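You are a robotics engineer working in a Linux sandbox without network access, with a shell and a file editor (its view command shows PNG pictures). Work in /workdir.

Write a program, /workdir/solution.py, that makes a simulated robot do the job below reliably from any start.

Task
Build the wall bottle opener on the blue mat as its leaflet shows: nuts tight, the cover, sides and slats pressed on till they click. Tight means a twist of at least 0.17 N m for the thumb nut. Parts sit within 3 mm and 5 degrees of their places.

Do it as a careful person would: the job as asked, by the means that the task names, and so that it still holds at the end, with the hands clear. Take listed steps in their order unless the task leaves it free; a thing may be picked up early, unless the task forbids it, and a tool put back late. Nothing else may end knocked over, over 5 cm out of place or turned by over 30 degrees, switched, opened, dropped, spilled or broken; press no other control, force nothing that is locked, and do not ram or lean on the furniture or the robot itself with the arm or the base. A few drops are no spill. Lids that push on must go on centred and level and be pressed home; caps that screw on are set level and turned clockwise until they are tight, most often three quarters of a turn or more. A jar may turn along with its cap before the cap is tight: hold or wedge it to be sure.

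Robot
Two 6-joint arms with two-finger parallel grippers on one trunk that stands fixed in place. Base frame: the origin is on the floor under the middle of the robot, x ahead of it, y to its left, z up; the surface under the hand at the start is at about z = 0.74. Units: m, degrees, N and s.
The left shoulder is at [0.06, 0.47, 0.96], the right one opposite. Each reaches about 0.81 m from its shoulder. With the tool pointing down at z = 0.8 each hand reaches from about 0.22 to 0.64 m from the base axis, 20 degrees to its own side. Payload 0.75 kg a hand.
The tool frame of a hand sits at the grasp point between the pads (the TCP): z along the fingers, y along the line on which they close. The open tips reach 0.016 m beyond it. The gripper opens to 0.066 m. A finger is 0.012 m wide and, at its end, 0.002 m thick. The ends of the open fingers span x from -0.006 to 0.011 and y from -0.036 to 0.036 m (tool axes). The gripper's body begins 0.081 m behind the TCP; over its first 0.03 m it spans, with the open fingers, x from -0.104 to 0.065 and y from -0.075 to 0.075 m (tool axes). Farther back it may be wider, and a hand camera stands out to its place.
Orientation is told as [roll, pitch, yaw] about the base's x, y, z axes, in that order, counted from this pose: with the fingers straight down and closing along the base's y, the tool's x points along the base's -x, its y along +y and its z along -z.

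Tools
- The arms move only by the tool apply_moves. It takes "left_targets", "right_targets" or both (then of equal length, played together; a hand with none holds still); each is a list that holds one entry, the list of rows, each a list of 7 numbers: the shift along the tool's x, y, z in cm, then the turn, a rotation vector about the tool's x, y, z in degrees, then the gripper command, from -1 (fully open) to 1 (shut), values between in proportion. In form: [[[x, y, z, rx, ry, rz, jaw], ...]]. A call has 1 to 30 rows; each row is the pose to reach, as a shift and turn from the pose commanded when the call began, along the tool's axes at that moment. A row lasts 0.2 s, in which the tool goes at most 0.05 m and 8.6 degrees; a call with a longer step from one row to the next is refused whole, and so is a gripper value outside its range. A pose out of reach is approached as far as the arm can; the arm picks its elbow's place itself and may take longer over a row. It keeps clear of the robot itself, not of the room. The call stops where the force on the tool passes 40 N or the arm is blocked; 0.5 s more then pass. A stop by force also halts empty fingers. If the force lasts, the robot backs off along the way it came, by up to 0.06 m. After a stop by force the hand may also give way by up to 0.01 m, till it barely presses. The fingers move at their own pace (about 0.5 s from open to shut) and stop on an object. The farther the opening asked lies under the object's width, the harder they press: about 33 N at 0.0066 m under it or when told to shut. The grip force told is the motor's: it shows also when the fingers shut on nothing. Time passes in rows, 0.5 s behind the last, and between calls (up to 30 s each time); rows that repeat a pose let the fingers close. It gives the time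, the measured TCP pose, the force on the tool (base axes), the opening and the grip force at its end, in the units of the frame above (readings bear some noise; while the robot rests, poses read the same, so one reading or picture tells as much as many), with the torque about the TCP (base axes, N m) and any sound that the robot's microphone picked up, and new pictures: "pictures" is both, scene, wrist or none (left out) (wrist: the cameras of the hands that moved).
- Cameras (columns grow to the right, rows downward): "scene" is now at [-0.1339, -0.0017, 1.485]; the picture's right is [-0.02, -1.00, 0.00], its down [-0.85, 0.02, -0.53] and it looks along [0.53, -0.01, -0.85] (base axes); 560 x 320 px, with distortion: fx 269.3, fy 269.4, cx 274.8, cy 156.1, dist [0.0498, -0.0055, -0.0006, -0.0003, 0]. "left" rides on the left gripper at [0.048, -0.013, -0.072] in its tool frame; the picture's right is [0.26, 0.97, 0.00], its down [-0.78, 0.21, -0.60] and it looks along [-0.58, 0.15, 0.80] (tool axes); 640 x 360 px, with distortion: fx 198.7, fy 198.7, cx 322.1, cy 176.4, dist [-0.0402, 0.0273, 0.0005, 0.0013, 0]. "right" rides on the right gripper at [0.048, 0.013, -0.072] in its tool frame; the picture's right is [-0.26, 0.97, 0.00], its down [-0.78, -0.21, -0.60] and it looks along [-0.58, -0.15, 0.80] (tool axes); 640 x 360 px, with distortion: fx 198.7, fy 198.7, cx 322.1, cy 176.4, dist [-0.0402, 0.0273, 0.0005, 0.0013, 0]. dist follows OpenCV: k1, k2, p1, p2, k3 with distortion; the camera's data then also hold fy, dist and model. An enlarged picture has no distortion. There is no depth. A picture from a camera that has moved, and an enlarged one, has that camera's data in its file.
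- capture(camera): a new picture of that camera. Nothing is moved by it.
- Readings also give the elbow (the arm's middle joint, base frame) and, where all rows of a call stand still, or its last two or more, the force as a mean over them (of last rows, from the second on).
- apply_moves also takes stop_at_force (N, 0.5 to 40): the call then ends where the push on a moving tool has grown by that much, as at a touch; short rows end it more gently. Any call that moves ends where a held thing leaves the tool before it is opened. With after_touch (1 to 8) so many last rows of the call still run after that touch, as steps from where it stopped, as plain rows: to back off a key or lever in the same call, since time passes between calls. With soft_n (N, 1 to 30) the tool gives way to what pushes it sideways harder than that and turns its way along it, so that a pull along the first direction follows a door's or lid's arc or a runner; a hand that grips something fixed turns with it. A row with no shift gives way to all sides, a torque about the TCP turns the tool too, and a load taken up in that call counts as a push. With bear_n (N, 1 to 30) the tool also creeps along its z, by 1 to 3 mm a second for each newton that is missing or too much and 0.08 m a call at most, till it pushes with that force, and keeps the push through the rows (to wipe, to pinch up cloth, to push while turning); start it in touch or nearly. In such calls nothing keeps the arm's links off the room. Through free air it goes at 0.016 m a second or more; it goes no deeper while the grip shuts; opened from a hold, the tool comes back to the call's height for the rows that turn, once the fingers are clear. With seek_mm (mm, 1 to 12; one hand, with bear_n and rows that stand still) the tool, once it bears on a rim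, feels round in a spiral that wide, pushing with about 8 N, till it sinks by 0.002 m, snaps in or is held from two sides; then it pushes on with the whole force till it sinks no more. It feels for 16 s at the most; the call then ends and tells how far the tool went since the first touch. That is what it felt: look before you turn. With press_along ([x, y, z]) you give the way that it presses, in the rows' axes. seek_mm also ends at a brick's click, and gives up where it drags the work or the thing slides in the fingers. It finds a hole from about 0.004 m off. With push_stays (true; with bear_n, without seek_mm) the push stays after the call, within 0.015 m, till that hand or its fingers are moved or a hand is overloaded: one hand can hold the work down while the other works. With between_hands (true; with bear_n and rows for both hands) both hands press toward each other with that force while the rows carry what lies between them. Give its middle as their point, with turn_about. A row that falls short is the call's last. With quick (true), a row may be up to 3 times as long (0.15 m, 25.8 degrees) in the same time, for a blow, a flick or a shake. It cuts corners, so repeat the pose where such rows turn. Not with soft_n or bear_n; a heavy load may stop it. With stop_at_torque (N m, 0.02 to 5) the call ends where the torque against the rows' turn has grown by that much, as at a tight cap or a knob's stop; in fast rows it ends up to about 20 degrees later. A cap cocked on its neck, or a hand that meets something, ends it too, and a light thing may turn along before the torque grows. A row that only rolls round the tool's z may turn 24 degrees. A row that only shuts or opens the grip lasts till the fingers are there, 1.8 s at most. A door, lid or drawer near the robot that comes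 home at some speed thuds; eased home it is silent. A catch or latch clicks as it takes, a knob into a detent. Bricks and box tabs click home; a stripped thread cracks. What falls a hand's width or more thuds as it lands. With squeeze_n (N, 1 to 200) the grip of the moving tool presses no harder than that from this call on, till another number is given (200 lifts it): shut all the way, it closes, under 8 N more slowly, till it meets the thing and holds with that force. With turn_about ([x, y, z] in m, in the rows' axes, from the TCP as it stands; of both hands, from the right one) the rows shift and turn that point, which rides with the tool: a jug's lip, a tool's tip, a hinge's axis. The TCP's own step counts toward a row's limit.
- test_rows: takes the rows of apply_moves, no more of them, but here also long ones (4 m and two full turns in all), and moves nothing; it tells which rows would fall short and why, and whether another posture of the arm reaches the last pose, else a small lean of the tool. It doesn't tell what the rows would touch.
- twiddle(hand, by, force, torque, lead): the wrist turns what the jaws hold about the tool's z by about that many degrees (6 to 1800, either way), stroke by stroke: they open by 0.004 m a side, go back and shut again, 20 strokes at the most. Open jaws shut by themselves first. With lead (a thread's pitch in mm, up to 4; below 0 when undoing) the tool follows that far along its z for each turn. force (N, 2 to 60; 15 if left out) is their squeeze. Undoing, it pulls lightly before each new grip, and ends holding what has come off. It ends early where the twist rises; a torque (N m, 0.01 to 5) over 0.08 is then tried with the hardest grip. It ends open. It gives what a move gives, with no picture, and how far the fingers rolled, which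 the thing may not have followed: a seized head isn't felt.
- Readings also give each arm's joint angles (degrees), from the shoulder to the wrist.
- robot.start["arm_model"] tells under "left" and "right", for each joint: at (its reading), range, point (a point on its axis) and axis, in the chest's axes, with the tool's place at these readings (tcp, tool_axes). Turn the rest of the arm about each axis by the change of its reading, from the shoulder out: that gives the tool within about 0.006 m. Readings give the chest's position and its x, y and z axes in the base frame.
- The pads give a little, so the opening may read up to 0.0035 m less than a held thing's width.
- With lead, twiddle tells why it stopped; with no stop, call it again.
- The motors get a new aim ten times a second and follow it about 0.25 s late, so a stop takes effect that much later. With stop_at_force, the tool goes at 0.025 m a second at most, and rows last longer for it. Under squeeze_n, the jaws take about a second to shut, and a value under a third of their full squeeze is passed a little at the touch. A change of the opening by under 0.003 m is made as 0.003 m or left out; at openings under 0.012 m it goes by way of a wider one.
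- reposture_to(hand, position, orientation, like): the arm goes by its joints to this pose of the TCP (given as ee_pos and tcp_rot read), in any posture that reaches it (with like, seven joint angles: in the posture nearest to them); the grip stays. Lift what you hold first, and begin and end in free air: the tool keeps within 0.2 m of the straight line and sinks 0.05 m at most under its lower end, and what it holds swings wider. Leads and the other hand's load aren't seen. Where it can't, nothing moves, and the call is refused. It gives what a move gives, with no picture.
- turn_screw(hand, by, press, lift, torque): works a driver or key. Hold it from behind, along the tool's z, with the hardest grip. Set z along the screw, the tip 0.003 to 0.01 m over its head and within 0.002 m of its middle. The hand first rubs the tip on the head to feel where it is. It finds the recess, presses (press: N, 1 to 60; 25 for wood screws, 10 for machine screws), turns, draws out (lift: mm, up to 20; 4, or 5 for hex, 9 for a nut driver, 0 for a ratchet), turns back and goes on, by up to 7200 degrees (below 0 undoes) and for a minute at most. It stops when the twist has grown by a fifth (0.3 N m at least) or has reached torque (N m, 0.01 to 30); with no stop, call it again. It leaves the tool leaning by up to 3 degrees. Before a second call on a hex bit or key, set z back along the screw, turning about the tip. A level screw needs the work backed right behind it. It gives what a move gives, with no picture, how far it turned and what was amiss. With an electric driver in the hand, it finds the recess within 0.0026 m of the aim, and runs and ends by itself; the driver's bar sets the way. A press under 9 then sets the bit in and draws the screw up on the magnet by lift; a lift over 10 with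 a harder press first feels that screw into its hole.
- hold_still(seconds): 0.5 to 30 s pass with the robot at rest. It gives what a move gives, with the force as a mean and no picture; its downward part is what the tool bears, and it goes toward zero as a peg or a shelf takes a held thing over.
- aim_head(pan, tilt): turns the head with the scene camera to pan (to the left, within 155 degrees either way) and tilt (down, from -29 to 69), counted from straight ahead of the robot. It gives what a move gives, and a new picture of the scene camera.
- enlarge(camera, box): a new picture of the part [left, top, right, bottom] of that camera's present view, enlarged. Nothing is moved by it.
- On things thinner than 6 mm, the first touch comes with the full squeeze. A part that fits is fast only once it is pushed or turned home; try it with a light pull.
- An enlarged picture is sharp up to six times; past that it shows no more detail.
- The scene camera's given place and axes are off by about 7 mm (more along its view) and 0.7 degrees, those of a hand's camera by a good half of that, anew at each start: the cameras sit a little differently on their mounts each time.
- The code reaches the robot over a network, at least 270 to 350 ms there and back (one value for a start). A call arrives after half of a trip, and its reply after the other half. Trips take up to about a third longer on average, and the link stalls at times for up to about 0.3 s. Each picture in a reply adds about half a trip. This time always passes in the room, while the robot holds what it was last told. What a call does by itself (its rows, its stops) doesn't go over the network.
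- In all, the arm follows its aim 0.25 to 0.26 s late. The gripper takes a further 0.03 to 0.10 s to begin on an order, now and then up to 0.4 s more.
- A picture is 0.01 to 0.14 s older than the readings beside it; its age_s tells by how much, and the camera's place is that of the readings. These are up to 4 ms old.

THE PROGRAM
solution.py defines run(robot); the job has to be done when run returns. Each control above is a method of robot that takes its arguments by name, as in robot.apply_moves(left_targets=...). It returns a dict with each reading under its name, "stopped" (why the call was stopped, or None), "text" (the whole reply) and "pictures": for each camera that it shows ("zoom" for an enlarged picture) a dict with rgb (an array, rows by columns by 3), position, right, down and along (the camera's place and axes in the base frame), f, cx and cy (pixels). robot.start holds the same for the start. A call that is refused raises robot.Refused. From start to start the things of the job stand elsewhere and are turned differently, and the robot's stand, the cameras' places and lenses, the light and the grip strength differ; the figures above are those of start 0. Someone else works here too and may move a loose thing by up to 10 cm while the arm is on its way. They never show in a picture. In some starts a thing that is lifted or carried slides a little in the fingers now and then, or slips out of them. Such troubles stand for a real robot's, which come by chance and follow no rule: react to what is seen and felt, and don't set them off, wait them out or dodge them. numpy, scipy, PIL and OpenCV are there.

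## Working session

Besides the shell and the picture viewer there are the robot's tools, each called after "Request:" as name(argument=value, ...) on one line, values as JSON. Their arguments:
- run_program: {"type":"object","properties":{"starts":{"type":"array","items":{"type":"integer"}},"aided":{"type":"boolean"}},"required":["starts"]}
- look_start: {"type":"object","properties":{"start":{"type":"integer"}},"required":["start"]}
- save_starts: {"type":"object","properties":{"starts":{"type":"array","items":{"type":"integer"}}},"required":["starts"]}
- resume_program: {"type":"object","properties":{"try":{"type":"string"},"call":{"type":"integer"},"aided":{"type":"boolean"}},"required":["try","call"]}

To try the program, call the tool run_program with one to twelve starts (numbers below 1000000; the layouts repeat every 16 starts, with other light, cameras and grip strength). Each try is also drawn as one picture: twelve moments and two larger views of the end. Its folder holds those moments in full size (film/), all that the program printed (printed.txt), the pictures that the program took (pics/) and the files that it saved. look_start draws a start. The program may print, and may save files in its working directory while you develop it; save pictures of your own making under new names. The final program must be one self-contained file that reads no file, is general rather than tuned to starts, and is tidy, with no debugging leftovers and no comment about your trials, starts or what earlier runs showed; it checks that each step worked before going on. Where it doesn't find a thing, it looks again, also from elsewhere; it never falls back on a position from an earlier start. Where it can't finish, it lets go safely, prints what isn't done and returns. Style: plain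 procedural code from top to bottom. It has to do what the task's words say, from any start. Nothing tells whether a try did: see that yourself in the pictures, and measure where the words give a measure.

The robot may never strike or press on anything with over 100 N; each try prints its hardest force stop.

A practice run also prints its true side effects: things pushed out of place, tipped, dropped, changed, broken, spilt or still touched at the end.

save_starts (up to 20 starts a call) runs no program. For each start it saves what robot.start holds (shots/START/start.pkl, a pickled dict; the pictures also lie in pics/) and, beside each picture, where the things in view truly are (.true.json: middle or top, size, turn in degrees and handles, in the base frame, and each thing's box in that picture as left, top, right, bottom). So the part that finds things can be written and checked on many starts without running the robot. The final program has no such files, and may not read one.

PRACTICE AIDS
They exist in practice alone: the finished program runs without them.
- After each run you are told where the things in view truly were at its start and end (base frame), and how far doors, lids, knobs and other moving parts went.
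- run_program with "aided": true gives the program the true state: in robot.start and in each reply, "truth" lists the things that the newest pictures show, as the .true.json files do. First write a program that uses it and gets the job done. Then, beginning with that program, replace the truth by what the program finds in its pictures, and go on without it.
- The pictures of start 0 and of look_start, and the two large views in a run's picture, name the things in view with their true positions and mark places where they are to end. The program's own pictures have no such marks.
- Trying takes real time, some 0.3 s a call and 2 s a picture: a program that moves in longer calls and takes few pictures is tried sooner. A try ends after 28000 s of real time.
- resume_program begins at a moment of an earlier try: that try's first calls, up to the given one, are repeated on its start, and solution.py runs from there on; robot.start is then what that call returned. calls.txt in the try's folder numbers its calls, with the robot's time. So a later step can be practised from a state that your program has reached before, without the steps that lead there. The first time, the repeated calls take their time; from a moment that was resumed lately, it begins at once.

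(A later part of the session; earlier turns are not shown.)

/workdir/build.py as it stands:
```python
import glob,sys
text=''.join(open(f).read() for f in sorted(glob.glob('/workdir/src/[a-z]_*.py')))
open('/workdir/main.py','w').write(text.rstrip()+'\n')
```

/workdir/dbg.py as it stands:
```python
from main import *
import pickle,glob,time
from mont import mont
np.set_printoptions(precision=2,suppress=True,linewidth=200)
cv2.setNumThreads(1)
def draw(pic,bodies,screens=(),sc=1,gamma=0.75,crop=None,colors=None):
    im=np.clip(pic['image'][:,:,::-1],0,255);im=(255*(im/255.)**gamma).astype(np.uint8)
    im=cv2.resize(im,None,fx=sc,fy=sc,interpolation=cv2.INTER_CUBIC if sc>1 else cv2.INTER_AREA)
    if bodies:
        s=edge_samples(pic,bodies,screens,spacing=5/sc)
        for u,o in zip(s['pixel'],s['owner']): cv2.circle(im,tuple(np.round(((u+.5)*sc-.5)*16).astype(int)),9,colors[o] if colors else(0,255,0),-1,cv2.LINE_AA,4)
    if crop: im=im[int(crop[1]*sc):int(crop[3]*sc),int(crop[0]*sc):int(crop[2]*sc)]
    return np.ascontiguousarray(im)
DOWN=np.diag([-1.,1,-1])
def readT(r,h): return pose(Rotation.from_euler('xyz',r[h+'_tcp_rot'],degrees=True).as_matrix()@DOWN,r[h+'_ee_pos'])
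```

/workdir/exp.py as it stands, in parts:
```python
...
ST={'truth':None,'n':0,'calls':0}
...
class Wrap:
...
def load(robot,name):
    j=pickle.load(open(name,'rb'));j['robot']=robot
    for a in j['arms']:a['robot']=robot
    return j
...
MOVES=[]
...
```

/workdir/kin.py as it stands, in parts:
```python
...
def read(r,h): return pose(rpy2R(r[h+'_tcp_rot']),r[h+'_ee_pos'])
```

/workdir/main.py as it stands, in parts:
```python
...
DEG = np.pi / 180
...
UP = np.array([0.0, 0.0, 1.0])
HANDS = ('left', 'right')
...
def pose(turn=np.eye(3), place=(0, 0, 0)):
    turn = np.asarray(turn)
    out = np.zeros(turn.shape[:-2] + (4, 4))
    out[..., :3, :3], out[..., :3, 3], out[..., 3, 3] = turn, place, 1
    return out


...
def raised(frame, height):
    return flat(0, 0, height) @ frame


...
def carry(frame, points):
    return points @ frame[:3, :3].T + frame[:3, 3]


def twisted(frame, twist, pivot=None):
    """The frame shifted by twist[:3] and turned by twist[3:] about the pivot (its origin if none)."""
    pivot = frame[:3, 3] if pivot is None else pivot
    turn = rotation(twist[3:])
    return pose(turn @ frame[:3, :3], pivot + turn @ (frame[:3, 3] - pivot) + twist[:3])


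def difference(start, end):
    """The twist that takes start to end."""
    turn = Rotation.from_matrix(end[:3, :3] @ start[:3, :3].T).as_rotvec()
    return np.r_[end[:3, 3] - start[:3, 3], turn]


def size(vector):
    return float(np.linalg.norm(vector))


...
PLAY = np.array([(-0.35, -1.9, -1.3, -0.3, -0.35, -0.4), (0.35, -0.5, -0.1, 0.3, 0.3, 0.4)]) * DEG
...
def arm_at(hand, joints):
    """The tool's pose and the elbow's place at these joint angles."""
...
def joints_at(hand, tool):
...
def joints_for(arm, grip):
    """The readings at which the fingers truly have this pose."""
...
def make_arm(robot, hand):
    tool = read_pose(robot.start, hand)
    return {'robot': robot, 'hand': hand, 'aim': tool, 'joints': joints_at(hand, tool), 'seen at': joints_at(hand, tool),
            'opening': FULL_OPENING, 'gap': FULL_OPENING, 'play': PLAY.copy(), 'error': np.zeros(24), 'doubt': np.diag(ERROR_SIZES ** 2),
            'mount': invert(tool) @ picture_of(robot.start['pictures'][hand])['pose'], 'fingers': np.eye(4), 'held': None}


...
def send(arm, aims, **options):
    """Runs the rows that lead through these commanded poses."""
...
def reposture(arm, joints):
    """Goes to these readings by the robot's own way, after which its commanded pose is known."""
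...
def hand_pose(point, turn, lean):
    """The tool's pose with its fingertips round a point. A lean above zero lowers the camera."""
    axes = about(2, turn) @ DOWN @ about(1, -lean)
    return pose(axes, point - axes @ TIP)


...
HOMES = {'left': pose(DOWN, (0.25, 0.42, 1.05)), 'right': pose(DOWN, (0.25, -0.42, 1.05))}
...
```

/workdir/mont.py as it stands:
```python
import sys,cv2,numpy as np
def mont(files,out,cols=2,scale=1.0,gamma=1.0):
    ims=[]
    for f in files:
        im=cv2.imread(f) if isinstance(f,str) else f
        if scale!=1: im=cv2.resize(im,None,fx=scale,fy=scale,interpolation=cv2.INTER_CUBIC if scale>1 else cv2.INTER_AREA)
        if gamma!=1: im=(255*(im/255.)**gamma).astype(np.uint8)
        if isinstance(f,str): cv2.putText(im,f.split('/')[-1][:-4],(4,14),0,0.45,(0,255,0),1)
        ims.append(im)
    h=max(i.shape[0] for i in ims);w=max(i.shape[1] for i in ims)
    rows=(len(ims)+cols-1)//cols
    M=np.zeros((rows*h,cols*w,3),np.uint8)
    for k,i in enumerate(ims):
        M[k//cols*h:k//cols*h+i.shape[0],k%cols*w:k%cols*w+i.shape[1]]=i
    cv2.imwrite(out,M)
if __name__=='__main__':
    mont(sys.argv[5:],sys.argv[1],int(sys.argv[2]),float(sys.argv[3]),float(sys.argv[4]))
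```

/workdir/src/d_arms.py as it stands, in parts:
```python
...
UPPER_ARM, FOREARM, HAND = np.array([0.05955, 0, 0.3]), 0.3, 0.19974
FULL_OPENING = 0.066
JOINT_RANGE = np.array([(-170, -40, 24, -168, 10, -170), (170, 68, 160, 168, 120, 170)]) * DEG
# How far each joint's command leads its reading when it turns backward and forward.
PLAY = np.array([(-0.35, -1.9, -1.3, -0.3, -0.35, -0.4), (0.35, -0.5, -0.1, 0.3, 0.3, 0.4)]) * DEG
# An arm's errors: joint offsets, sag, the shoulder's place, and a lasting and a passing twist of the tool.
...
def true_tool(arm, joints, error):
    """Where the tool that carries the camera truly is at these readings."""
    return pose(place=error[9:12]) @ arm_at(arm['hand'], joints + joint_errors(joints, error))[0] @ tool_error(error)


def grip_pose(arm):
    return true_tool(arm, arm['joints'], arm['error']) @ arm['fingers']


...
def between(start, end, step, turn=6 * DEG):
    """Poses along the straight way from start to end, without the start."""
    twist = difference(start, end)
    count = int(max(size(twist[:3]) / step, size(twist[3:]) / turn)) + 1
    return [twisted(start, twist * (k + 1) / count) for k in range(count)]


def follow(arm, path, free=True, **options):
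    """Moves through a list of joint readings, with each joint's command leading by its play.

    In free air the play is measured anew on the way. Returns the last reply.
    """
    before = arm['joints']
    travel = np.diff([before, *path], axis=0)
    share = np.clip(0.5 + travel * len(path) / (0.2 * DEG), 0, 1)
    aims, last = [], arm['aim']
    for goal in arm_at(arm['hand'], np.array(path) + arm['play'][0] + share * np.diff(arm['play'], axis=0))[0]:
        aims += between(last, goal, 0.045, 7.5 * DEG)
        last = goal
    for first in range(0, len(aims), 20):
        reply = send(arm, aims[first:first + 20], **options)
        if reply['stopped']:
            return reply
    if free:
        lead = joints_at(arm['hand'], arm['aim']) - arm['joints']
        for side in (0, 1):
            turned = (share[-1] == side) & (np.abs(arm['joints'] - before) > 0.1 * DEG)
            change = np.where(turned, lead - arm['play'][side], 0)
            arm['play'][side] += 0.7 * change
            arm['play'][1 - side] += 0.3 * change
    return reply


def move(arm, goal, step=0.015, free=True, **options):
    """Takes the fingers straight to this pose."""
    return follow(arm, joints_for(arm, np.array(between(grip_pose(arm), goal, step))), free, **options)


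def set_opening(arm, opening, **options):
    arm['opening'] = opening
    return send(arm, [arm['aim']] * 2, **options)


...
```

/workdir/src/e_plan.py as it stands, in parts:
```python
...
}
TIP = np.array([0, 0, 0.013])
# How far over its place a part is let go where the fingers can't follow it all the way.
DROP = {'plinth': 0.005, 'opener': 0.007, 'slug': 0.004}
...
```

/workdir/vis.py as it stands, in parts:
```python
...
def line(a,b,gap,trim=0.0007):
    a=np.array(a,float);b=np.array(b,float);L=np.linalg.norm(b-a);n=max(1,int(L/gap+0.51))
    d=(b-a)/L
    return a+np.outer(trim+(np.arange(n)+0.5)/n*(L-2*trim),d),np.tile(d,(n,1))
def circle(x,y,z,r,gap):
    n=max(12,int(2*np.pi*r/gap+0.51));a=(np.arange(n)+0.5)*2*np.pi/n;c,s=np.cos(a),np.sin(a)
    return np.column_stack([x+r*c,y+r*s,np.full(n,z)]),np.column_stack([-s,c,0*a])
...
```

Request:
run_program(starts=[0,2])

```text
start 0: the program ran to its end; ended at 163 s after 131 calls; force stops 0; side effects: none; picture: runs/011_start0/film.png
truly, at the start (base frame, m): back board middle [0.535, 0.04, 0.766], turned -90.0 degrees; pale plinth middle [0.32, 0.185, 0.757], turned -90.0 degrees; cast opener middle [0.394, 0.184, 0.762], turned -89.0 degrees; crate bottom middle [0.413, 0.04, 0.771], turned -90.0 degrees; magnet slug middle [0.259, 0.128, 0.75], turned -24.0 degrees; thumb nut middle [0.631, 0.213, 0.75], turned -102.0 degrees; crate side middle [0.313, 0.04, 0.777], turned -90.0 degrees; crate slat middle [0.358, -0.044, 0.757], turned -86.0 degrees; thumb nut middle [0.525, 0.255, 0.75], turned -102.0 degrees; crate side middle [0.363, 0.04, 0.777], turned -90.0 degrees; crate slat middle [0.36, -0.14, 0.757], turned -90.0 degrees; magnet cover middle [0.601, -0.193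, 0.753], turned 38.0 degrees; end panel middle [0.505, 0.305, 0.874], turned 0.0 degrees; end panel middle [0.505, 0.368, 0.874], turned 0.0 degrees; long divider middle [0.335, 0.408, 0.786], turned -90.0 degrees; short divider middle [0.505, 0.433, 0.781], turned 0.0 degrees
truly, at the end (base frame, m): back board middle [0.535, 0.04, 0.766], turned -90.0 degrees; pale plinth middle [0.32, 0.185, 0.757], turned -90.0 degrees; cast opener middle [0.394, 0.184, 0.762], turned -89.0 degrees; crate bottom middle [0.413, 0.04, 0.771], turned -90.0 degrees; magnet slug middle [0.259, 0.128, 0.75], turned -24.0 degrees; thumb nut middle [0.631, 0.213, 0.75], turned -102.0 degrees; crate side middle [0.313, 0.04, 0.777], turned -90.0 degrees; crate slat middle [0.358, -0.044, 0.757], turned -86.0 degrees; thumb nut middle [0.525, 0.255, 0.75], turned -102.0 degrees; crate side middle [0.363, 0.04, 0.777], turned -90.0 degrees; crate slat middle [0.36, -0.14, 0.757], turned -90.0 degrees; magnet cover middle [0.601, -0.193, 0.753], turned 38.0 degrees; leaflet middle [0.779, 0.09, 0.873], turned -96.0 degrees; long divider middle [0.335, 0.408, 0.786], turned -90.0 degrees; end panel middle [0.505, 0.368, 0.874], turned 0.0 degrees; end panel middle [0.505, 0.305, 0.874], turned 0.0 degrees

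start 2: the program ran to its end; ended at 166 s after 131 calls; force stops 0; side effects: none; picture: runs/011_start2/film.png
truly, at the start (base frame, m): back board middle [0.585, 0.04, 0.766], turned -90.0 degrees; pale plinth middle [0.37, 0.185, 0.757], turned -90.0 degrees; cast opener middle [0.467, 0.163, 0.762], turned -55.0 degrees; crate bottom middle [0.463, 0.04, 0.771], turned -90.0 degrees; magnet slug middle [0.613, -0.174, 0.75], turned 7.0 degrees; crate side middle [0.363, 0.04, 0.777], turned -90.0 degrees; crate slat middle [0.412, -0.078, 0.757], turned -97.0 degrees; thumb nut middle [0.508, 0.256, 0.75], turned -148.0 degrees; crate side middle [0.413, 0.04, 0.777], turned -90.0 degrees; crate slat middle [0.413, -0.135, 0.757], turned -90.0 degrees; magnet cover middle [0.673, -0.207, 0.753], turned -135.0 degrees; end panel middle [0.555, 0.305, 0.874], turned 0.0 degrees; end panel middle [0.555, 0.368, 0.874], turned 0.0 degrees; long divider middle [0.385, 0.408, 0.786], turned -90.0 degrees; short divider middle [0.555, 0.433, 0.781], turned 0.0 degrees; short divider middle [0.555, 0.493, 0.781], turned 0.0 degrees
truly, at the end (base frame, m): back board middle [0.585, 0.04, 0.766], turned -90.0 degrees; pale plinth middle [0.37, 0.185, 0.757], turned -90.0 degrees; cast opener middle [0.467, 0.163, 0.762], turned -55.0 degrees; crate bottom middle [0.463, 0.04, 0.771], turned -90.0 degrees; magnet slug middle [0.613, -0.174, 0.75], turned 7.0 degrees; crate side middle [0.363, 0.04, 0.777], turned -90.0 degrees; crate slat middle [0.412, -0.078, 0.757], turned -97.0 degrees; thumb nut middle [0.508, 0.256, 0.75], turned -148.0 degrees; crate side middle [0.413, 0.04, 0.777], turned -90.0 degrees; crate slat middle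 [0.413, -0.135, 0.757], turned -90.0 degrees; magnet cover middle [0.673, -0.207, 0.753], turned -135.0 degrees; leaflet middle [0.83, 0.032, 0.873], turned -89.0 degrees; long divider middle [0.385, 0.408, 0.786], turned -90.0 degrees; end panel middle [0.555, 0.305, 0.874], turned 0.0 degrees; end panel middle [0.555, 0.368, 0.874], turned 0.0 degrees; short divider middle [0.555, 0.433, 0.781], turned 0.0 degrees
```

```bash
cd /workdir; cat > mv.py <<'E'
from dbg import *
import sys
M=pickle.load(open(sys.argv[1]+'/moves.pkl','rb'));f=lambda a,k=2:' '.join('%5.*f'%(k,x) for x in a)
for m in M[int(sys.argv[2]):int(sys.argv[3])]:
    e=(arm_at(m['hand'],m['q'])[0]-arm_at(m['hand'],m['goal'])[0])[:3,3]*1e3 if 'goal' in m else []
    print(m['tag'].ljust(4),len(m['aims']),'dq',f((m['q']-m['q0'])[:5]/DEG),'| lead',f((m['aims'][-1]-m['q'])[:5]/DEG),'|',f(e,1))
E
python3 mv.py runs/011_start0 0 30
```

```text
big  2 dq -0.04 -1.10 -2.45 -1.03  2.89 | lead  0.13 -2.16 -1.15  0.20  0.27 | 
down 2 dq  0.02  1.17  1.39  1.18 -2.13 | lead  0.23 -0.95  0.55  0.65 -0.52 | 
fix  1 dq  0.03 -0.17  0.89  0.37 -0.46 | lead  0.14 -2.40  0.09  0.41 -0.17 |  -0.2  -0.0  -3.5
fix  1 dq -0.02 -0.05 -0.55 -0.40  0.54 | lead  0.05 -2.50 -0.84  0.27  0.09 |   0.3  -0.5  -0.7
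fix  1 dq -0.02 -0.30  0.50  0.56 -0.44 | lead  0.15 -2.20  0.02  0.19 -0.13 |   0.2   0.2   0.8
wait 3 dq  0.00 -0.04  0.03 -0.00  0.00 | lead  0.15 -2.16 -0.01  0.19 -0.13 | 
big  2 dq  0.29 -4.01  4.07 -0.30  0.06 | lead  0.41 -2.29 -0.10 -0.02  0.24 | 
down 5 dq -0.01  1.17  0.90  0.43 -1.70 | lead  0.34 -0.89  0.52  0.67 -0.65 | 
fix  1 dq  0.05 -0.06  0.91  0.47 -0.92 | lead  0.31 -1.66 -0.00  0.49 -0.06 |   0.4  -0.4  -1.4
fix  1 dq -0.03  0.13 -0.48  0.07  0.58 | lead  0.14 -1.37 -0.85  0.08  0.09 |   0.1   0.0   0.0
fix  1 dq  0.00 -0.03  0.04  0.00 -0.01 | lead  0.24 -2.23  0.23 -0.00 -0.35 |   0.0   0.0   0.1
wait 3 dq  0.00 -0.01 -0.01 -0.01  0.02 | lead  0.24 -2.22  0.24  0.01 -0.37 | 
big  3 dq  0.39  7.30 -18.06 -3.32  7.79 | lead  0.34 -0.18 -2.04  0.04  0.81 | 
down 2 dq  0.00  1.74  1.05  0.90 -1.60 | lead -0.26 -0.75  0.11  0.25 -0.27 | 
fix  1 dq -0.00 -0.19  0.63 -0.21 -0.33 | lead -0.26 -2.35 -0.30 -0.01 -0.12 |  -1.2   0.0  -3.8
fix  1 dq -0.02 -0.28 -1.43 -0.16  0.53 | lead -0.24 -2.18 -0.58  0.29  0.04 |   1.7   1.3   7.6
fix  1 dq  0.00 -0.06  1.34 -0.10 -0.58 | lead -0.16 -0.49 -0.09  0.57 -0.01 |  -0.0  -0.4   0.1
wait 3 dq -0.02  0.11 -0.06  0.06  0.10 | lead -0.14 -0.60 -0.03  0.50 -0.12 | 
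big  2 dq -1.93 -4.25  4.77  0.61  1.03 | lead -0.27 -2.20 -0.50  0.31  0.59 | 
down 5 dq -0.01  0.86  1.50  0.75 -2.14 | lead  0.37 -0.57 -0.26  0.35 -0.25 | 
fix  1 dq  0.05  0.05  0.23 -0.08 -0.39 | lead  0.34 -0.69 -0.43  0.35  0.01 |   0.6  -0.6  -0.6
fix  1 dq  0.05  0.05 -0.22  0.01  0.71 | lead  0.13 -1.13 -1.00  0.45  0.08 |  -1.5  -0.3  -0.2
fix  1 dq  0.05 -0.02 -0.04  0.18 -0.05 | lead -0.09 -1.53 -0.18  0.27 -0.68 |  -1.7   0.7   0.6
wait 3 dq -0.03 -0.00  0.02 -0.13 -0.51 | lead -0.06 -1.53 -0.20  0.40 -0.16 | 
big  3 dq  2.14  2.56 -8.45 -1.93  3.68 | lead  0.34 -0.44 -1.58 -0.08  0.31 | 
down 2 dq  0.02  1.34  0.77  0.58 -1.76 | lead -0.16 -1.00  0.79  0.40 -0.88 | 
fix  1 dq -0.04 -0.40  1.79  0.29 -0.99 | lead -0.17 -2.40 -0.15  0.20 -0.38 |  -1.1  -0.3  -4.4
fix  1 dq -0.01 -0.38 -0.18 -0.14  0.15 | lead -0.02 -2.10 -1.62 -0.10  0.30 |  -0.5  -0.3   0.6
fix  1 dq  0.02  0.21 -1.24 -0.21  0.66 | lead -0.02 -0.73 -0.66  0.22 -0.27 |   0.7   0.6   5.2
wait 3 dq -0.00  0.04 -0.07 -0.01  0.03 | lead -0.01 -0.77 -0.60  0.23 -0.29 | 
```

```bash
cd /workdir; cat > mv2.py <<'E'
from dbg import *
im=np.full((2*330,6*300,3),255,np.uint8)
C={'big':(0,0,255),'down':(0,160,0),'fix':(255,0,0),'wait':(0,0,0)}
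for r,s in enumerate((0,2)):
  M=pickle.load(open(f'runs/011_start{s}/moves.pkl','rb'))
  for j in range(6):
    o=np.array([j*300+150,r*330+(80 if j in(1,2) else 165)]);cv2.line(im,(j*300,o[1]),(j*300+295,o[1]),(200,)*3);cv2.line(im,(o[0],r*330),(o[0],r*330+325),(200,)*3)
    for k in(-2,-1,1):cv2.line(im,(o[0]-8,o[1]-k*100),(o[0]+8,o[1]-k*100),(150,)*3)
    for i,m in enumerate(M):
        dq=(m['q']-m['q0'])[j]/DEG;l=(m['aims'][-1]-m['q'])[j]/DEG
        p=tuple((o+(np.arcsinh(dq/.1)*28,-l*100)).astype(int).tolist())
        if i//42==1:cv2.drawMarker(im,p,C[m['tag']],cv2.MARKER_CROSS,6)
        else:cv2.circle(im,p,2,C[m['tag']],-1)
cv2.imwrite('v/a.png',im)
E
python3 mv2.py
```

```text
(no output)
```

View /workdir/v/a.png

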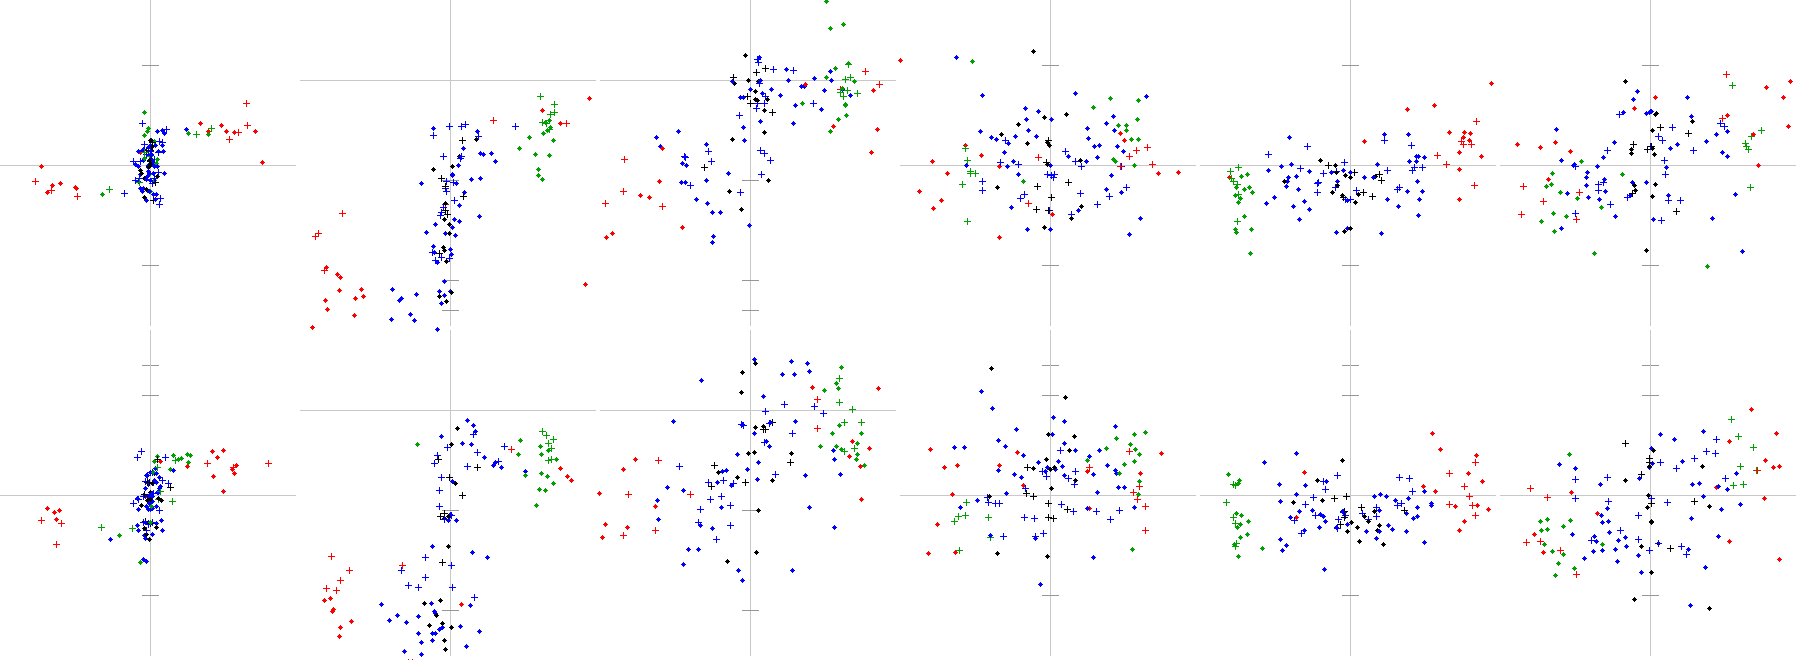

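```bash
cd /workdir; cat > mv3.py <<'E'
from dbg import *
for s in(0,2):
  M=pickle.load(open(f'runs/011_start{s}/moves.pkl','rb'))
  for b in range(3):
    m=M[42*b:42*b+42];L=np.array([(x['aims'][-1]-x['q'])/DEG for x in m]);F=np.array([x['F'] for x in m]);Q=np.array([x['q'] for x in m])
    # torque from force
    T=[]
    for x in m:
        t0=arm_at('right',x['q'])[0];J=np.array([difference(t0,arm_at('right',x['q']+1e-6*e)[0])/1e-6 for e in np.eye(6)]);T.append(J[:,:3]@x['F'])
    T=np.array(T);A=np.column_stack([L[:,:5],np.ones(len(L))])
    c=np.linalg.lstsq(A,F,rcond=None)[0];print(s,b,'F res',(F-A@c).std(0),'F std',F.std(0))
    c=np.linalg.lstsq(A,T[:,:3],rcond=None)[0];print('   tau',c.T.round(2).tolist(),(T[:,:3]-A@c).std(0))
E
python3 mv3.py;python3 mv.py runs/011_start2 42 66
```

```text
0 0 F res [4.96 2.62 0.73] F std [11.68  6.49  2.62]
   tau [[-0.08, 0.97, -2.14, -0.93, -3.32, 0.24], [1.59, -1.33, -3.52, -0.11, -2.69, -3.55], [1.85, 0.82, -5.28, -0.16, -5.84, -1.9]] [0.75 0.78 1.3 ]
0 1 F res [1.33 1.64 0.59] F std [3.77 5.08 2.54]
   tau [[-0.94, -0.45, 0.32, -0.1, 0.04, -0.33], [-0.01, -1.88, -2.54, -0.76, -0.49, -2.75], [0.57, 0.16, -5.14, -1.11, -2.1, -2.3]] [0.28 0.31 0.68]
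0 2 F res [2.25 2.04 0.73] F std [5.28 4.62 3.05]
   tau [[-1.46, 0.28, 0.05, -0.49, -0.35, 0.32], [0.44, -2.5, -1.96, -0.14, -0.13, -4.01], [-0.42, -0.22, -4.05, -0.17, -2.01, -3.27]] [0.48 0.56 0.94]
2 0 F res [5.35 2.81 0.86] F std [10.21  5.41  2.65]
   tau [[-1.13, 1.21, -1.5, -2.02, -3.28, 1.1], [-0.44, -1.59, -2.93, -1.39, -3.33, -3.21], [-0.54, 0.87, -3.98, -3.0, -6.76, -0.51]] [0.78 0.79 1.4 ]
2 1 F res [1.55 2.04 0.7 ] F std [3.32 4.89 3.14]
   tau [[-0.99, -0.31, 0.67, -0.33, 0.83, 0.09], [0.36, -1.74, -2.53, -0.92, -0.62, -2.75], [0.59, 0.47, -5.31, -1.76, -2.74, -2.46]] [0.27 0.41 0.92]
2 2 F res [3.15 3.01 0.77] F std [6.81 6.02 3.39]
   tau [[-1.31, 0.23, -0.03, -0.52, 0.21, 0.31], [0.12, -2.45, -2.49, 0.24, -1.39, -4.63], [0.42, -0.28, -3.89, 0.79, -2.35, -3.53]] [0.61 0.58 1.17]
big  3 dq -1.16 -4.06 -1.32  1.52  4.41 | lead -0.29 -1.79 -0.50 -0.12 -0.20 | 
down 2 dq  0.03  1.71  2.69 -1.49 -4.06 | lead  0.28 -0.33 -0.13 -0.27 -0.08 | 
fix  1 dq -0.01  0.27 -0.20 -0.03  0.46 | lead  0.20 -0.51 -0.89  0.24  0.04 |   0.3  -1.0  -1.3
fix  1 dq  0.01 -0.21 -0.11  0.07  0.07 | lead  0.22 -1.76 -0.71  0.17 -0.25 |   0.5  -0.4   0.8
fix  1 dq  0.05 -0.06  0.05 -0.01 -0.23 | lead  0.15 -0.54 -0.33  0.18 -0.09 |   0.4   0.4   1.1
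wait 3 dq  0.08 -0.04  0.20 -0.09 -0.06 | lead  0.07 -0.50 -0.52  0.27 -0.03 | 
big  2 dq  0.99  0.44 -4.61  0.85  4.43 | lead  0.28 -0.40 -1.26  0.44  0.33 | 
down 5 dq -0.07  1.57  1.47 -0.44 -3.00 | lead -0.33 -0.26 -0.42 -0.22  0.10 | 
fix  1 dq  0.03  0.09 -0.15 -0.10  0.28 | lead -0.15 -0.24 -1.29  0.07  0.18 |  -0.6  -0.5   0.1
fix  1 dq  0.01  0.07 -0.28  0.10  0.11 | lead -0.27 -0.57 -1.00  0.23 -0.22 |  -0.2   0.6   0.9
fix  1 dq -0.02  0.01 -0.03  0.04 -0.05 | lead -0.28 -1.06 -0.14 -0.09 -0.34 |   0.0   0.8   1.0
wait 3 dq -0.01 -0.02  0.05 -0.01 -0.04 | lead -0.26 -1.04 -0.19 -0.08 -0.30 | 
big  2 dq -0.00 -1.79 -1.48  1.13  2.99 | lead -0.03 -1.60 -1.21 -0.04  0.08 | 
down 2 dq  0.03  1.89  1.46 -1.31 -3.03 | lead -0.05 -0.38 -0.12 -0.22 -0.28 | 
fix  1 dq -0.06  0.10  0.06  0.10 -0.16 | lead -0.08 -1.87 -0.02  0.10 -0.21 |   0.7   0.6  -0.7
fix  1 dq -0.02 -0.27  0.21  0.10 -0.11 | lead  0.14 -1.61 -0.23 -0.16  0.13 |   0.2   0.2   0.3
fix  1 dq  0.07 -0.05 -0.20 -0.11  0.31 | lead  0.11 -0.46 -0.72 -0.22 -0.08 |   0.3   0.5   1.7
wait 3 dq -0.01  0.11 -0.16  0.01  0.04 | lead  0.12 -0.57 -0.56 -0.24 -0.13 | 
big  2 dq -1.41 -2.89  0.54  1.00  1.74 | lead -0.49 -1.81  0.10  0.02 -0.09 | 
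down 6 dq -0.27  1.66  1.95 -1.03 -3.25 | lead -0.33 -0.51  0.00 -0.21 -0.22 | 
fix  1 dq -0.03 -0.14  0.11  0.25  0.11 | lead  0.44 -1.78 -0.65 -0.17 -0.13 |   0.0  -1.2  -0.6
fix  1 dq  0.06 -0.04 -0.62 -0.02 -0.02 | lead  0.38 -0.97 -0.56 -0.38 -0.21 |   1.8   2.1   3.0
fix  1 dq -0.05 -0.03  0.70 -0.30 -0.17 | lead  0.38 -0.67 -0.03 -0.08 -0.03 |   0.7  -1.2  -0.1
wait 3 dq  0.03 -0.00  0.09 -0.06 -0.01 | lead  0.35 -0.67 -0.12 -0.02 -0.01 | 
```

```bash
cd /workdir; cat > solution.py <<'E'
import sys; sys.path.insert(0,'/workdir')
from exp import *
def run(robot):
    robot=Wrap(robot);arms=[make_arm(robot,h) for h in HANDS]
    arm=arms[1];reposture(arm,joints_at(arm['hand'],HOMES[arm['hand']]))
    g=hand_pose(np.array((.56,-.07,.87)),90*DEG,40*DEG);reposture(arm,joints_for(arm,g))
    a=arm['joints']+np.array([0,-1.3,-.6,0,0,0])*DEG
    def go(tag):
        ST['tag']=tag;r=main.send(arm,[arm_at('right',a)[0]]*3);MOVES[-1]['F']=r.get('right_mean force',r['right_wrist_force']);MOVES[-1]['M']=r['right_moment']
    go('c');go('c')
    for j,d,n in((2,.1,30),(2,-.1,45),(2,.1,15),(1,.1,20),(1,-.1,35),(1,.1,15),(4,.1,15),(4,-.1,20)):
        for k in range(n):a[j]+=d*DEG;go('j%d'%j)
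    go('c')
E
cat > mv4.py <<'E'
from dbg import *
import sys
M=pickle.load(open(sorted(glob.glob('runs/*/moves.pkl'))[-1],'rb'))[:-1];n=len(M)
im=np.full((900,1600,3),255,np.uint8);q0=M[0]['q']
def plot(y,o,sc,c):
    cv2.polylines(im,[np.int32(np.column_stack([np.arange(n)*1600/n,o-np.array(y)*sc]))],False,c,1,cv2.LINE_AA)
for j,o in((1,130),(2,370),(4,560)):
    plot([(m['aims'][-1]-q0)[j]/DEG for m in M],o,50,(0,0,255));plot([(m['q']-q0)[j]/DEG for m in M],o,50,(255,0,0))
plot([m['F'][0] for m in M],770,5,(0,140,0));plot([m['F'][2] for m in M],770,10,(0,0,0))
cv2.imwrite('v/a.png',im)
E
```

```text
(no output)
```

Request:
run_program(starts=[0])

```text
start 0: the program ran to its end; ended at 282 s after 200 calls; force stops 0; side effects: none; picture: runs/012_start0/film.png
truly, at the start (base frame, m): back board middle [0.535, 0.04, 0.766], turned -90.0 degrees; pale plinth middle [0.32, 0.185, 0.757], turned -90.0 degrees; cast opener middle [0.394, 0.184, 0.762], turned -89.0 degrees; crate bottom middle [0.413, 0.04, 0.771], turned -90.0 degrees; magnet slug middle [0.259, 0.128, 0.75], turned -24.0 degrees; thumb nut middle [0.631, 0.213, 0.75], turned -102.0 degrees; crate side middle [0.313, 0.04, 0.777], turned -90.0 degrees; crate slat middle [0.358, -0.044, 0.757], turned -86.0 degrees; thumb nut middle [0.525, 0.255, 0.75], turned -102.0 degrees; crate side middle [0.363, 0.04, 0.777], turned -90.0 degrees; crate slat middle [0.36, -0.14, 0.757], turned -90.0 degrees; magnet cover middle [0.601, -0.193, 0.753], turned 38.0 degrees; end panel middle [0.505, 0.305, 0.874], turned 0.0 degrees; end panel middle [0.505, 0.368, 0.874], turned 0.0 degrees; long divider middle [0.335, 0.408, 0.786], turned -90.0 degrees; short divider middle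 [0.505, 0.433, 0.781], turned 0.0 degrees
truly, at the end (base frame, m): back board middle [0.535, 0.04, 0.766], turned -90.0 degrees; pale plinth middle [0.32, 0.185, 0.757], turned -90.0 degrees; cast opener middle [0.394, 0.184, 0.762], turned -89.0 degrees; crate bottom middle [0.413, 0.04, 0.771], turned -90.0 degrees; magnet slug middle [0.259, 0.128, 0.75], turned -24.0 degrees; thumb nut middle [0.631, 0.213, 0.75], turned -102.0 degrees; crate side middle [0.313, 0.04, 0.777], turned -90.0 degrees; crate slat middle [0.358, -0.044, 0.757], turned -86.0 degrees; thumb nut middle [0.525, 0.255, 0.75], turned -102.0 degrees; crate side middle [0.363, 0.04, 0.777], turned -90.0 degrees; crate slat middle [0.36, -0.14, 0.757], turned -90.0 degrees; magnet cover middle [0.601, -0.193, 0.753], turned 38.0 degrees; end panel middle [0.505, 0.305, 0.874], turned 0.0 degrees; end panel middle [0.505, 0.368, 0.874], turned 0.0 degrees; leaflet middle [0.779, 0.09, 0.873], turned -96.0 degrees; long divider middle [0.335, 0.408, 0.786], turned -90.0 degrees
```

```bash
cd /workdir; python3 mv4.py
```

```text
(no output)
```

View /workdir/v/a.png

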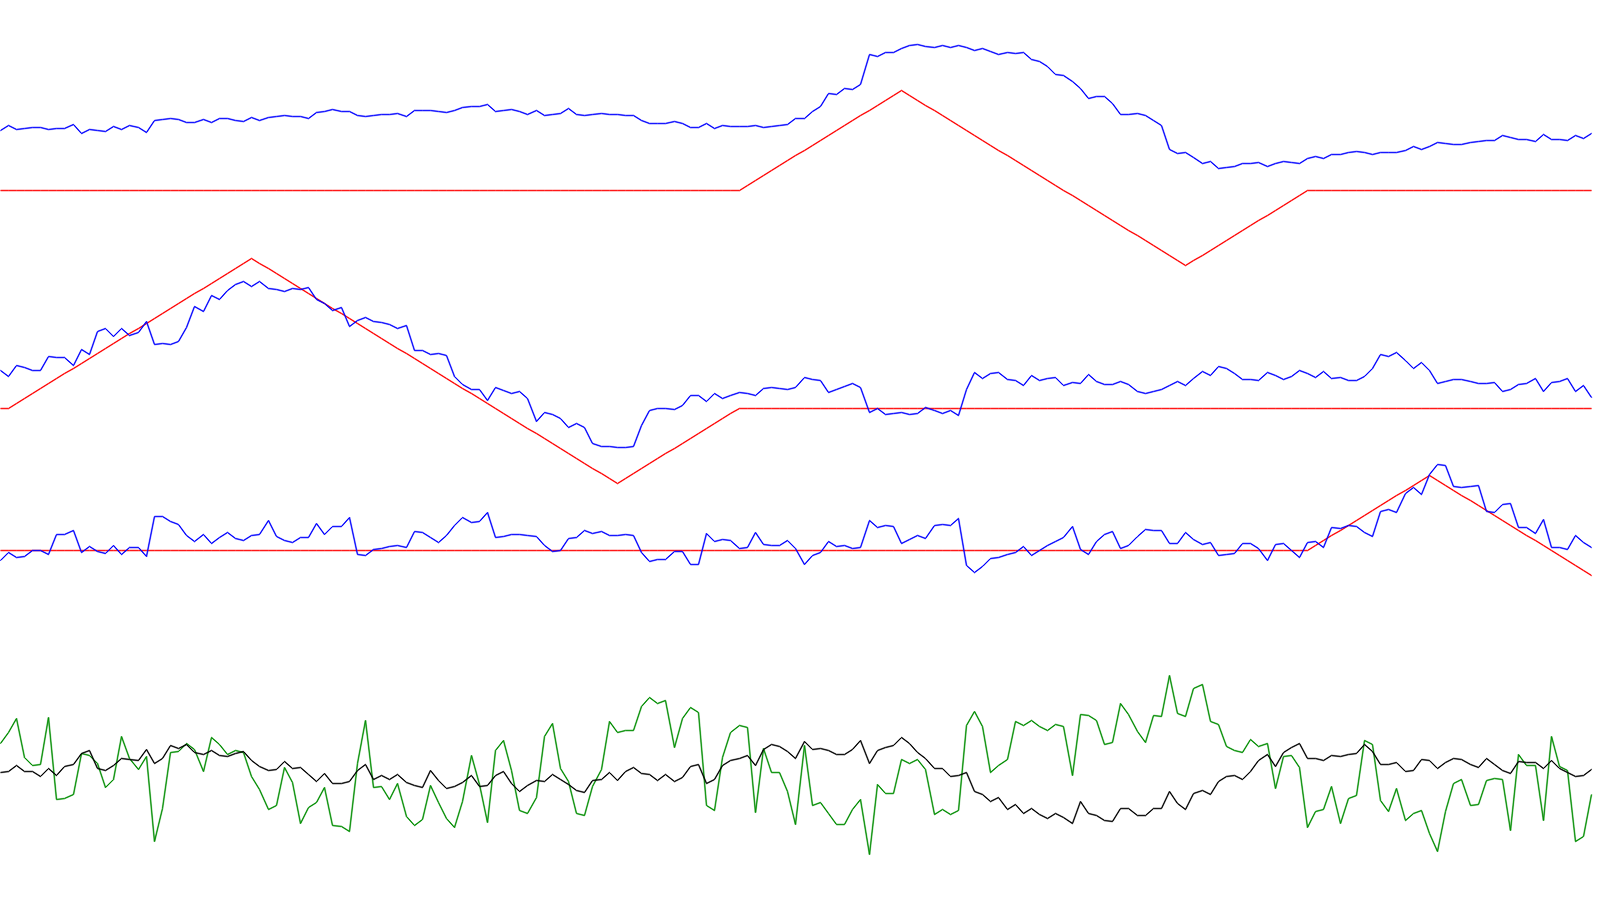

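```bash
cd /workdir; cat > solution.py <<'E'
import sys; sys.path.insert(0,'/workdir')
from exp import *
def run(robot):
    robot=Wrap(robot);arms=[make_arm(robot,h) for h in HANDS]
    arm=arms[1];reposture(arm,joints_at(arm['hand'],HOMES[arm['hand']]))
    g=hand_pose(np.array((.56,-.07,.87)),90*DEG,40*DEG);reposture(arm,joints_for(arm,g))
    A=arm['aim'].copy();q=arm['joints'].copy()
    def series(tag,f,n=14):
        o=[]
        for k in range(n):
            r=f(k);o.append((r['right_wrist_force'][0],(arm['joints']-q)[2]/DEG,r['clock']))
        o=np.array(o);print(tag,'dt %.1f'%np.diff(o[:,2]).mean(),'F',np.round(o[:,0]).astype(int),'el',np.round(o[:,1]*10).astype(int))
    series('zero',lambda k:main.send(arm,[A]),8)
    series('tiny',lambda k:main.send(arm,[raised(A,1e-6*(k%2))]))
    series('.05mm',lambda k:main.send(arm,[raised(A,5e-5*(k%2))]))
    series('.3mm',lambda k:main.send(arm,[raised(A,3e-4*(k%2))]))
    series('1mm',lambda k:main.send(arm,[raised(A,1e-3*(k%2))]))
    series('1mm slow',lambda k:main.send(arm,[raised(A,1e-3*(k%2))],stop_at_force=40))
    series('1mm+tiny',lambda k:main.send(arm,[raised(A,1e-3*(k%2)+1e-5*j) for j in range(4)]))
    series('rep',lambda k:reposture(arm,joints_at('right',raised(A,1e-3*(k%2)))-PLAY.mean(0)))
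    print(ST['last']['text'][:300])
E
```

```text
(no output)
```

Request:
run_program(starts=[0])

```text
start 0: the program ran to its end; ended at 119 s after 108 calls; force stops 0; side effects: none; picture: runs/013_start0/film.png
truly, at the start (base frame, m): back board middle [0.535, 0.04, 0.766], turned -90.0 degrees; pale plinth middle [0.32, 0.185, 0.757], turned -90.0 degrees; cast opener middle [0.394, 0.184, 0.762], turned -89.0 degrees; crate bottom middle [0.413, 0.04, 0.771], turned -90.0 degrees; magnet slug middle [0.259, 0.128, 0.75], turned -24.0 degrees; thumb nut middle [0.631, 0.213, 0.75], turned -102.0 degrees; crate side middle [0.313, 0.04, 0.777], turned -90.0 degrees; crate slat middle [0.358, -0.044, 0.757], turned -86.0 degrees; thumb nut middle [0.525, 0.255, 0.75], turned -102.0 degrees; crate side middle [0.363, 0.04, 0.777], turned -90.0 degrees; crate slat middle [0.36, -0.14, 0.757], turned -90.0 degrees; magnet cover middle [0.601, -0.193, 0.753], turned 38.0 degrees; end panel middle [0.505, 0.305, 0.874], turned 0.0 degrees; end panel middle [0.505, 0.368, 0.874], turned 0.0 degrees; long divider middle [0.335, 0.408, 0.786], turned -90.0 degrees; short divider middle [0.505, 0.433, 0.781], turned 0.0 degrees
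truly, at the end (base frame, m): back board middle [0.535, 0.04, 0.766], turned -90.0 degrees; pale plinth middle [0.32, 0.185, 0.757], turned -90.0 degrees; cast opener middle [0.394, 0.184, 0.762], turned -89.0 degrees; crate bottom middle [0.413, 0.04, 0.771], turned -90.0 degrees; magnet slug middle [0.259, 0.128, 0.75], turned -24.0 degrees; thumb nut middle [0.631, 0.213, 0.75], turned -102.0 degrees; crate side middle [0.313, 0.04, 0.777], turned -90.0 degrees; crate slat middle [0.358, -0.044, 0.757], turned -86.0 degrees; thumb nut middle [0.525, 0.255, 0.75], turned -102.0 degrees; crate side middle [0.363, 0.04, 0.777], turned -90.0 degrees; crate slat middle [0.36, -0.14, 0.757], turned -90.0 degrees; magnet cover middle [0.601, -0.193, 0.753], turned 38.0 degrees; end panel middle [0.505, 0.305, 0.874], turned 0.0 degrees; end panel middle [0.505, 0.368, 0.874], turned 0.0 degrees; leaflet middle [0.779, 0.09, 0.873], turned -96.0 degrees; long divider middle [0.335, 0.408, 0.786], turned -90.0 degrees
zero dt 1.0 F [-15 -15 -13 -13 -12 -11 -10 -10] el [ 0 -2 -2 -1 -1 -2 -3 -2]
tiny dt 1.0 F [-10 -10  -9  -8  -7  -8  -7  -7  -7  -6  -6  -4  -5  -7] el [-2 -2 -2 -3 -2 -3 -4 -4 -4 -2 -4 -4 -4 -4]
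.05mm dt 1.0 F [-5 -5 -5 -5 -4 -4 -3 -4 -4 -3 -4 -3 -4 -3] el [-4 -4 -4 -4 -4 -4 -4 -4 -4 -3 -3 -3 -3 -4]
.3mm dt 1.0 F [ -2  -3  -2  -2  -3  -3  -4  -4  -4  -3 -14 -14 -13 -11] el [-4 -4 -4 -4 -4 -4 -4 -4 -4 -4 -6 -6 -5 -6]
1mm dt 1.0 F [ -3  -3  -2 -11  -3  -5   5   3   4   3   4  -2  -2  -2] el [-6 -8 -8 -8 -8 -8 -8 -8 -7 -6 -7 -7 -7 -7]
1mm slow dt 1.0 F [ -1  -2  -1  -1   1 -13  -9   0 -10 -12  -6   3   2   2] el [-7 -7 -7 -7 -5 -6 -8 -7 -8 -9 -8 -8 -8 -8]
1mm+tiny dt 1.6 F [ 7  6  3  0  1  1  8 -5 -3 -2 -1 -4  2  6] el [-8 -7 -3 -3 -4 -3 -3 -5 -5 -6 -5 -5 -5 -5]
rep dt 1.0 F [ -9 -10  -4  -6  -5  -7  -7  -9   0  -4   0  -1  -2  -1] el [-5 -6 -6 -7 -6 -6 -6 -7 -5 -5 -5 -6 -6 -6]
clock: 118.5
left_ee_pos: [0.3709, 0.192, 0.9953]
left_tcp_rot: [0.6, 0.9, -0.1]
left_wrist_force: [0.5, -0.1, -0.2]
left_moment: [-0.04, 0.0, 0.01]
left_finger_gap: 0.0661
left_finger_force: 0.0
left_joint angles: [41.7, 12.7, 0.0, 85.8, 0.2, 82.6, 41.6]
left_elbow: [0.1531, 0.3869, 1.239]
right_ee
```

```bash
cd /workdir; python3 - <<'E'
s=open('src/d_arms.py').read()
s=s.replace("PLAY = np.array([(-0.35, -1.9, -1.3, -0.3, -0.35, -0.4), (0.35, -0.5, -0.1, 0.3, 0.3, 0.4)]) * DEG","PLAY = np.array([(-0.3, -2.0, -1.1, -0.15, -0.25, -0.3), (0.33, -0.55, -0.15, 0.25, 0.15, 0.3)]) * DEG")
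a=s.index("    if free:\n        lead");b=s.index("def move(")
s=s[:a]+"""    if free:
        lead = joints_at(arm['hand'], arm['aim']) - arm['joints']
        turned = np.abs(arm['joints'] - before) > 0.2 * DEG
        arm['play'] += 0.25 * turned * (lead - arm['play'][0] - share[-1] * (arm['play'][1] - arm['play'][0]))
    return reply


"""+s[b:]
s=s.replace('''def set_opening(''','''def shift(arm, vector, step=0.004, **options):
    """Shifts the commanded pose, which keeps what corrections it holds."""
    return send(arm, between(arm['aim'], pose(place=vector) @ arm['aim'], step), **options)


def nudge(arm, goal, point=TIP, within=0.0005, tries=5):
    """Brings a point of the tool over its goal with the wrist alone, whose joints have the least play."""
    def miss(joints):
        grip = true_tool(arm, joints, arm['error']) @ arm['fingers']
        return np.r_[(carry(goal, point) - carry(grip, point))[:2], 0.04 * difference(grip, goal)[5]]
    for _ in range(tries):
        off = miss(arm['joints'])
        if size(off) < within:
            return True
        slopes = np.column_stack([off - miss(arm['joints'] + 1e-4 * unit) for unit in np.eye(6)[3:]]) / 1e-4
        change = np.linalg.solve(slopes.T @ slopes + 0.01 ** 2 * np.eye(3), slopes.T @ off)
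        change *= min(1.1, 1.5 * DEG / size(change))
        send(arm, [arm_at(arm['hand'], joints_at(arm['hand'], arm['aim']) + np.r_[0, 0, 0, change])[0]])
    return size(miss(arm['joints'])) < within


def set_opening(''')
s=s.replace("FULL_OPENING = 0.066\n","FULL_OPENING = 0.066\nTIP = np.array([0, 0, 0.013])\n")
open('src/d_arms.py','w').write(s)
s=open('src/e_plan.py').read().replace("TIP = np.array([0, 0, 0.013])\n","");open('src/e_plan.py','w').write(s)
E
python3 build.py
cat > solution.py <<'E'
import sys; sys.path.insert(0,'/workdir')
from exp import *
def run(robot):
    robot=Wrap(robot);arms=[make_arm(robot,h) for h in HANDS]
    for arm in arms:reposture(arm,joints_at(arm['hand'],HOMES[arm['hand']]))
    rng=np.random.default_rng(int(abs(robot.start['left_ee_pos'][0])*1e4))
    arm=arms[1]
    for p,turn,lean in(((.56,-.07,.87),90,40),((.36,-.12,.87),0,20),((.55,-.03,.87),45,45)):
        g=hand_pose(np.array(p),turn*DEG,lean*DEG);reposture(arm,joints_for(arm,g));R=[]
        for k in range(9):
            g1=twisted(g,np.r_[rng.uniform(-.015,.015,2),.03,0,0,0]);move(arm,g1)
            g1=raised(g1,-.02);move(arm,g1,step=.005);e=lambda:np.r_[(carry(grip_pose(arm),TIP)-carry(g1,TIP))*1e3,difference(g1,grip_pose(arm))[3:]/DEG]
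            e0=e();n=ST['calls'];nudge(arm,g1);n=ST['calls']-n;e1=e()
            shift(arm,-UP*.005,.002);g1=raised(g1,-.005);e2=e();R.append(np.r_[e0,n,e1,e2])
        R=np.array(R);r=np.sqrt((R**2).mean(0));print('move',r[:6],'n',R[:,6].mean().round(1),'nudged',r[7:13],'after',r[13:],'max',np.abs(R[:,[2,13,14,15]]).max(0))
E
```

```text
(no output)
```

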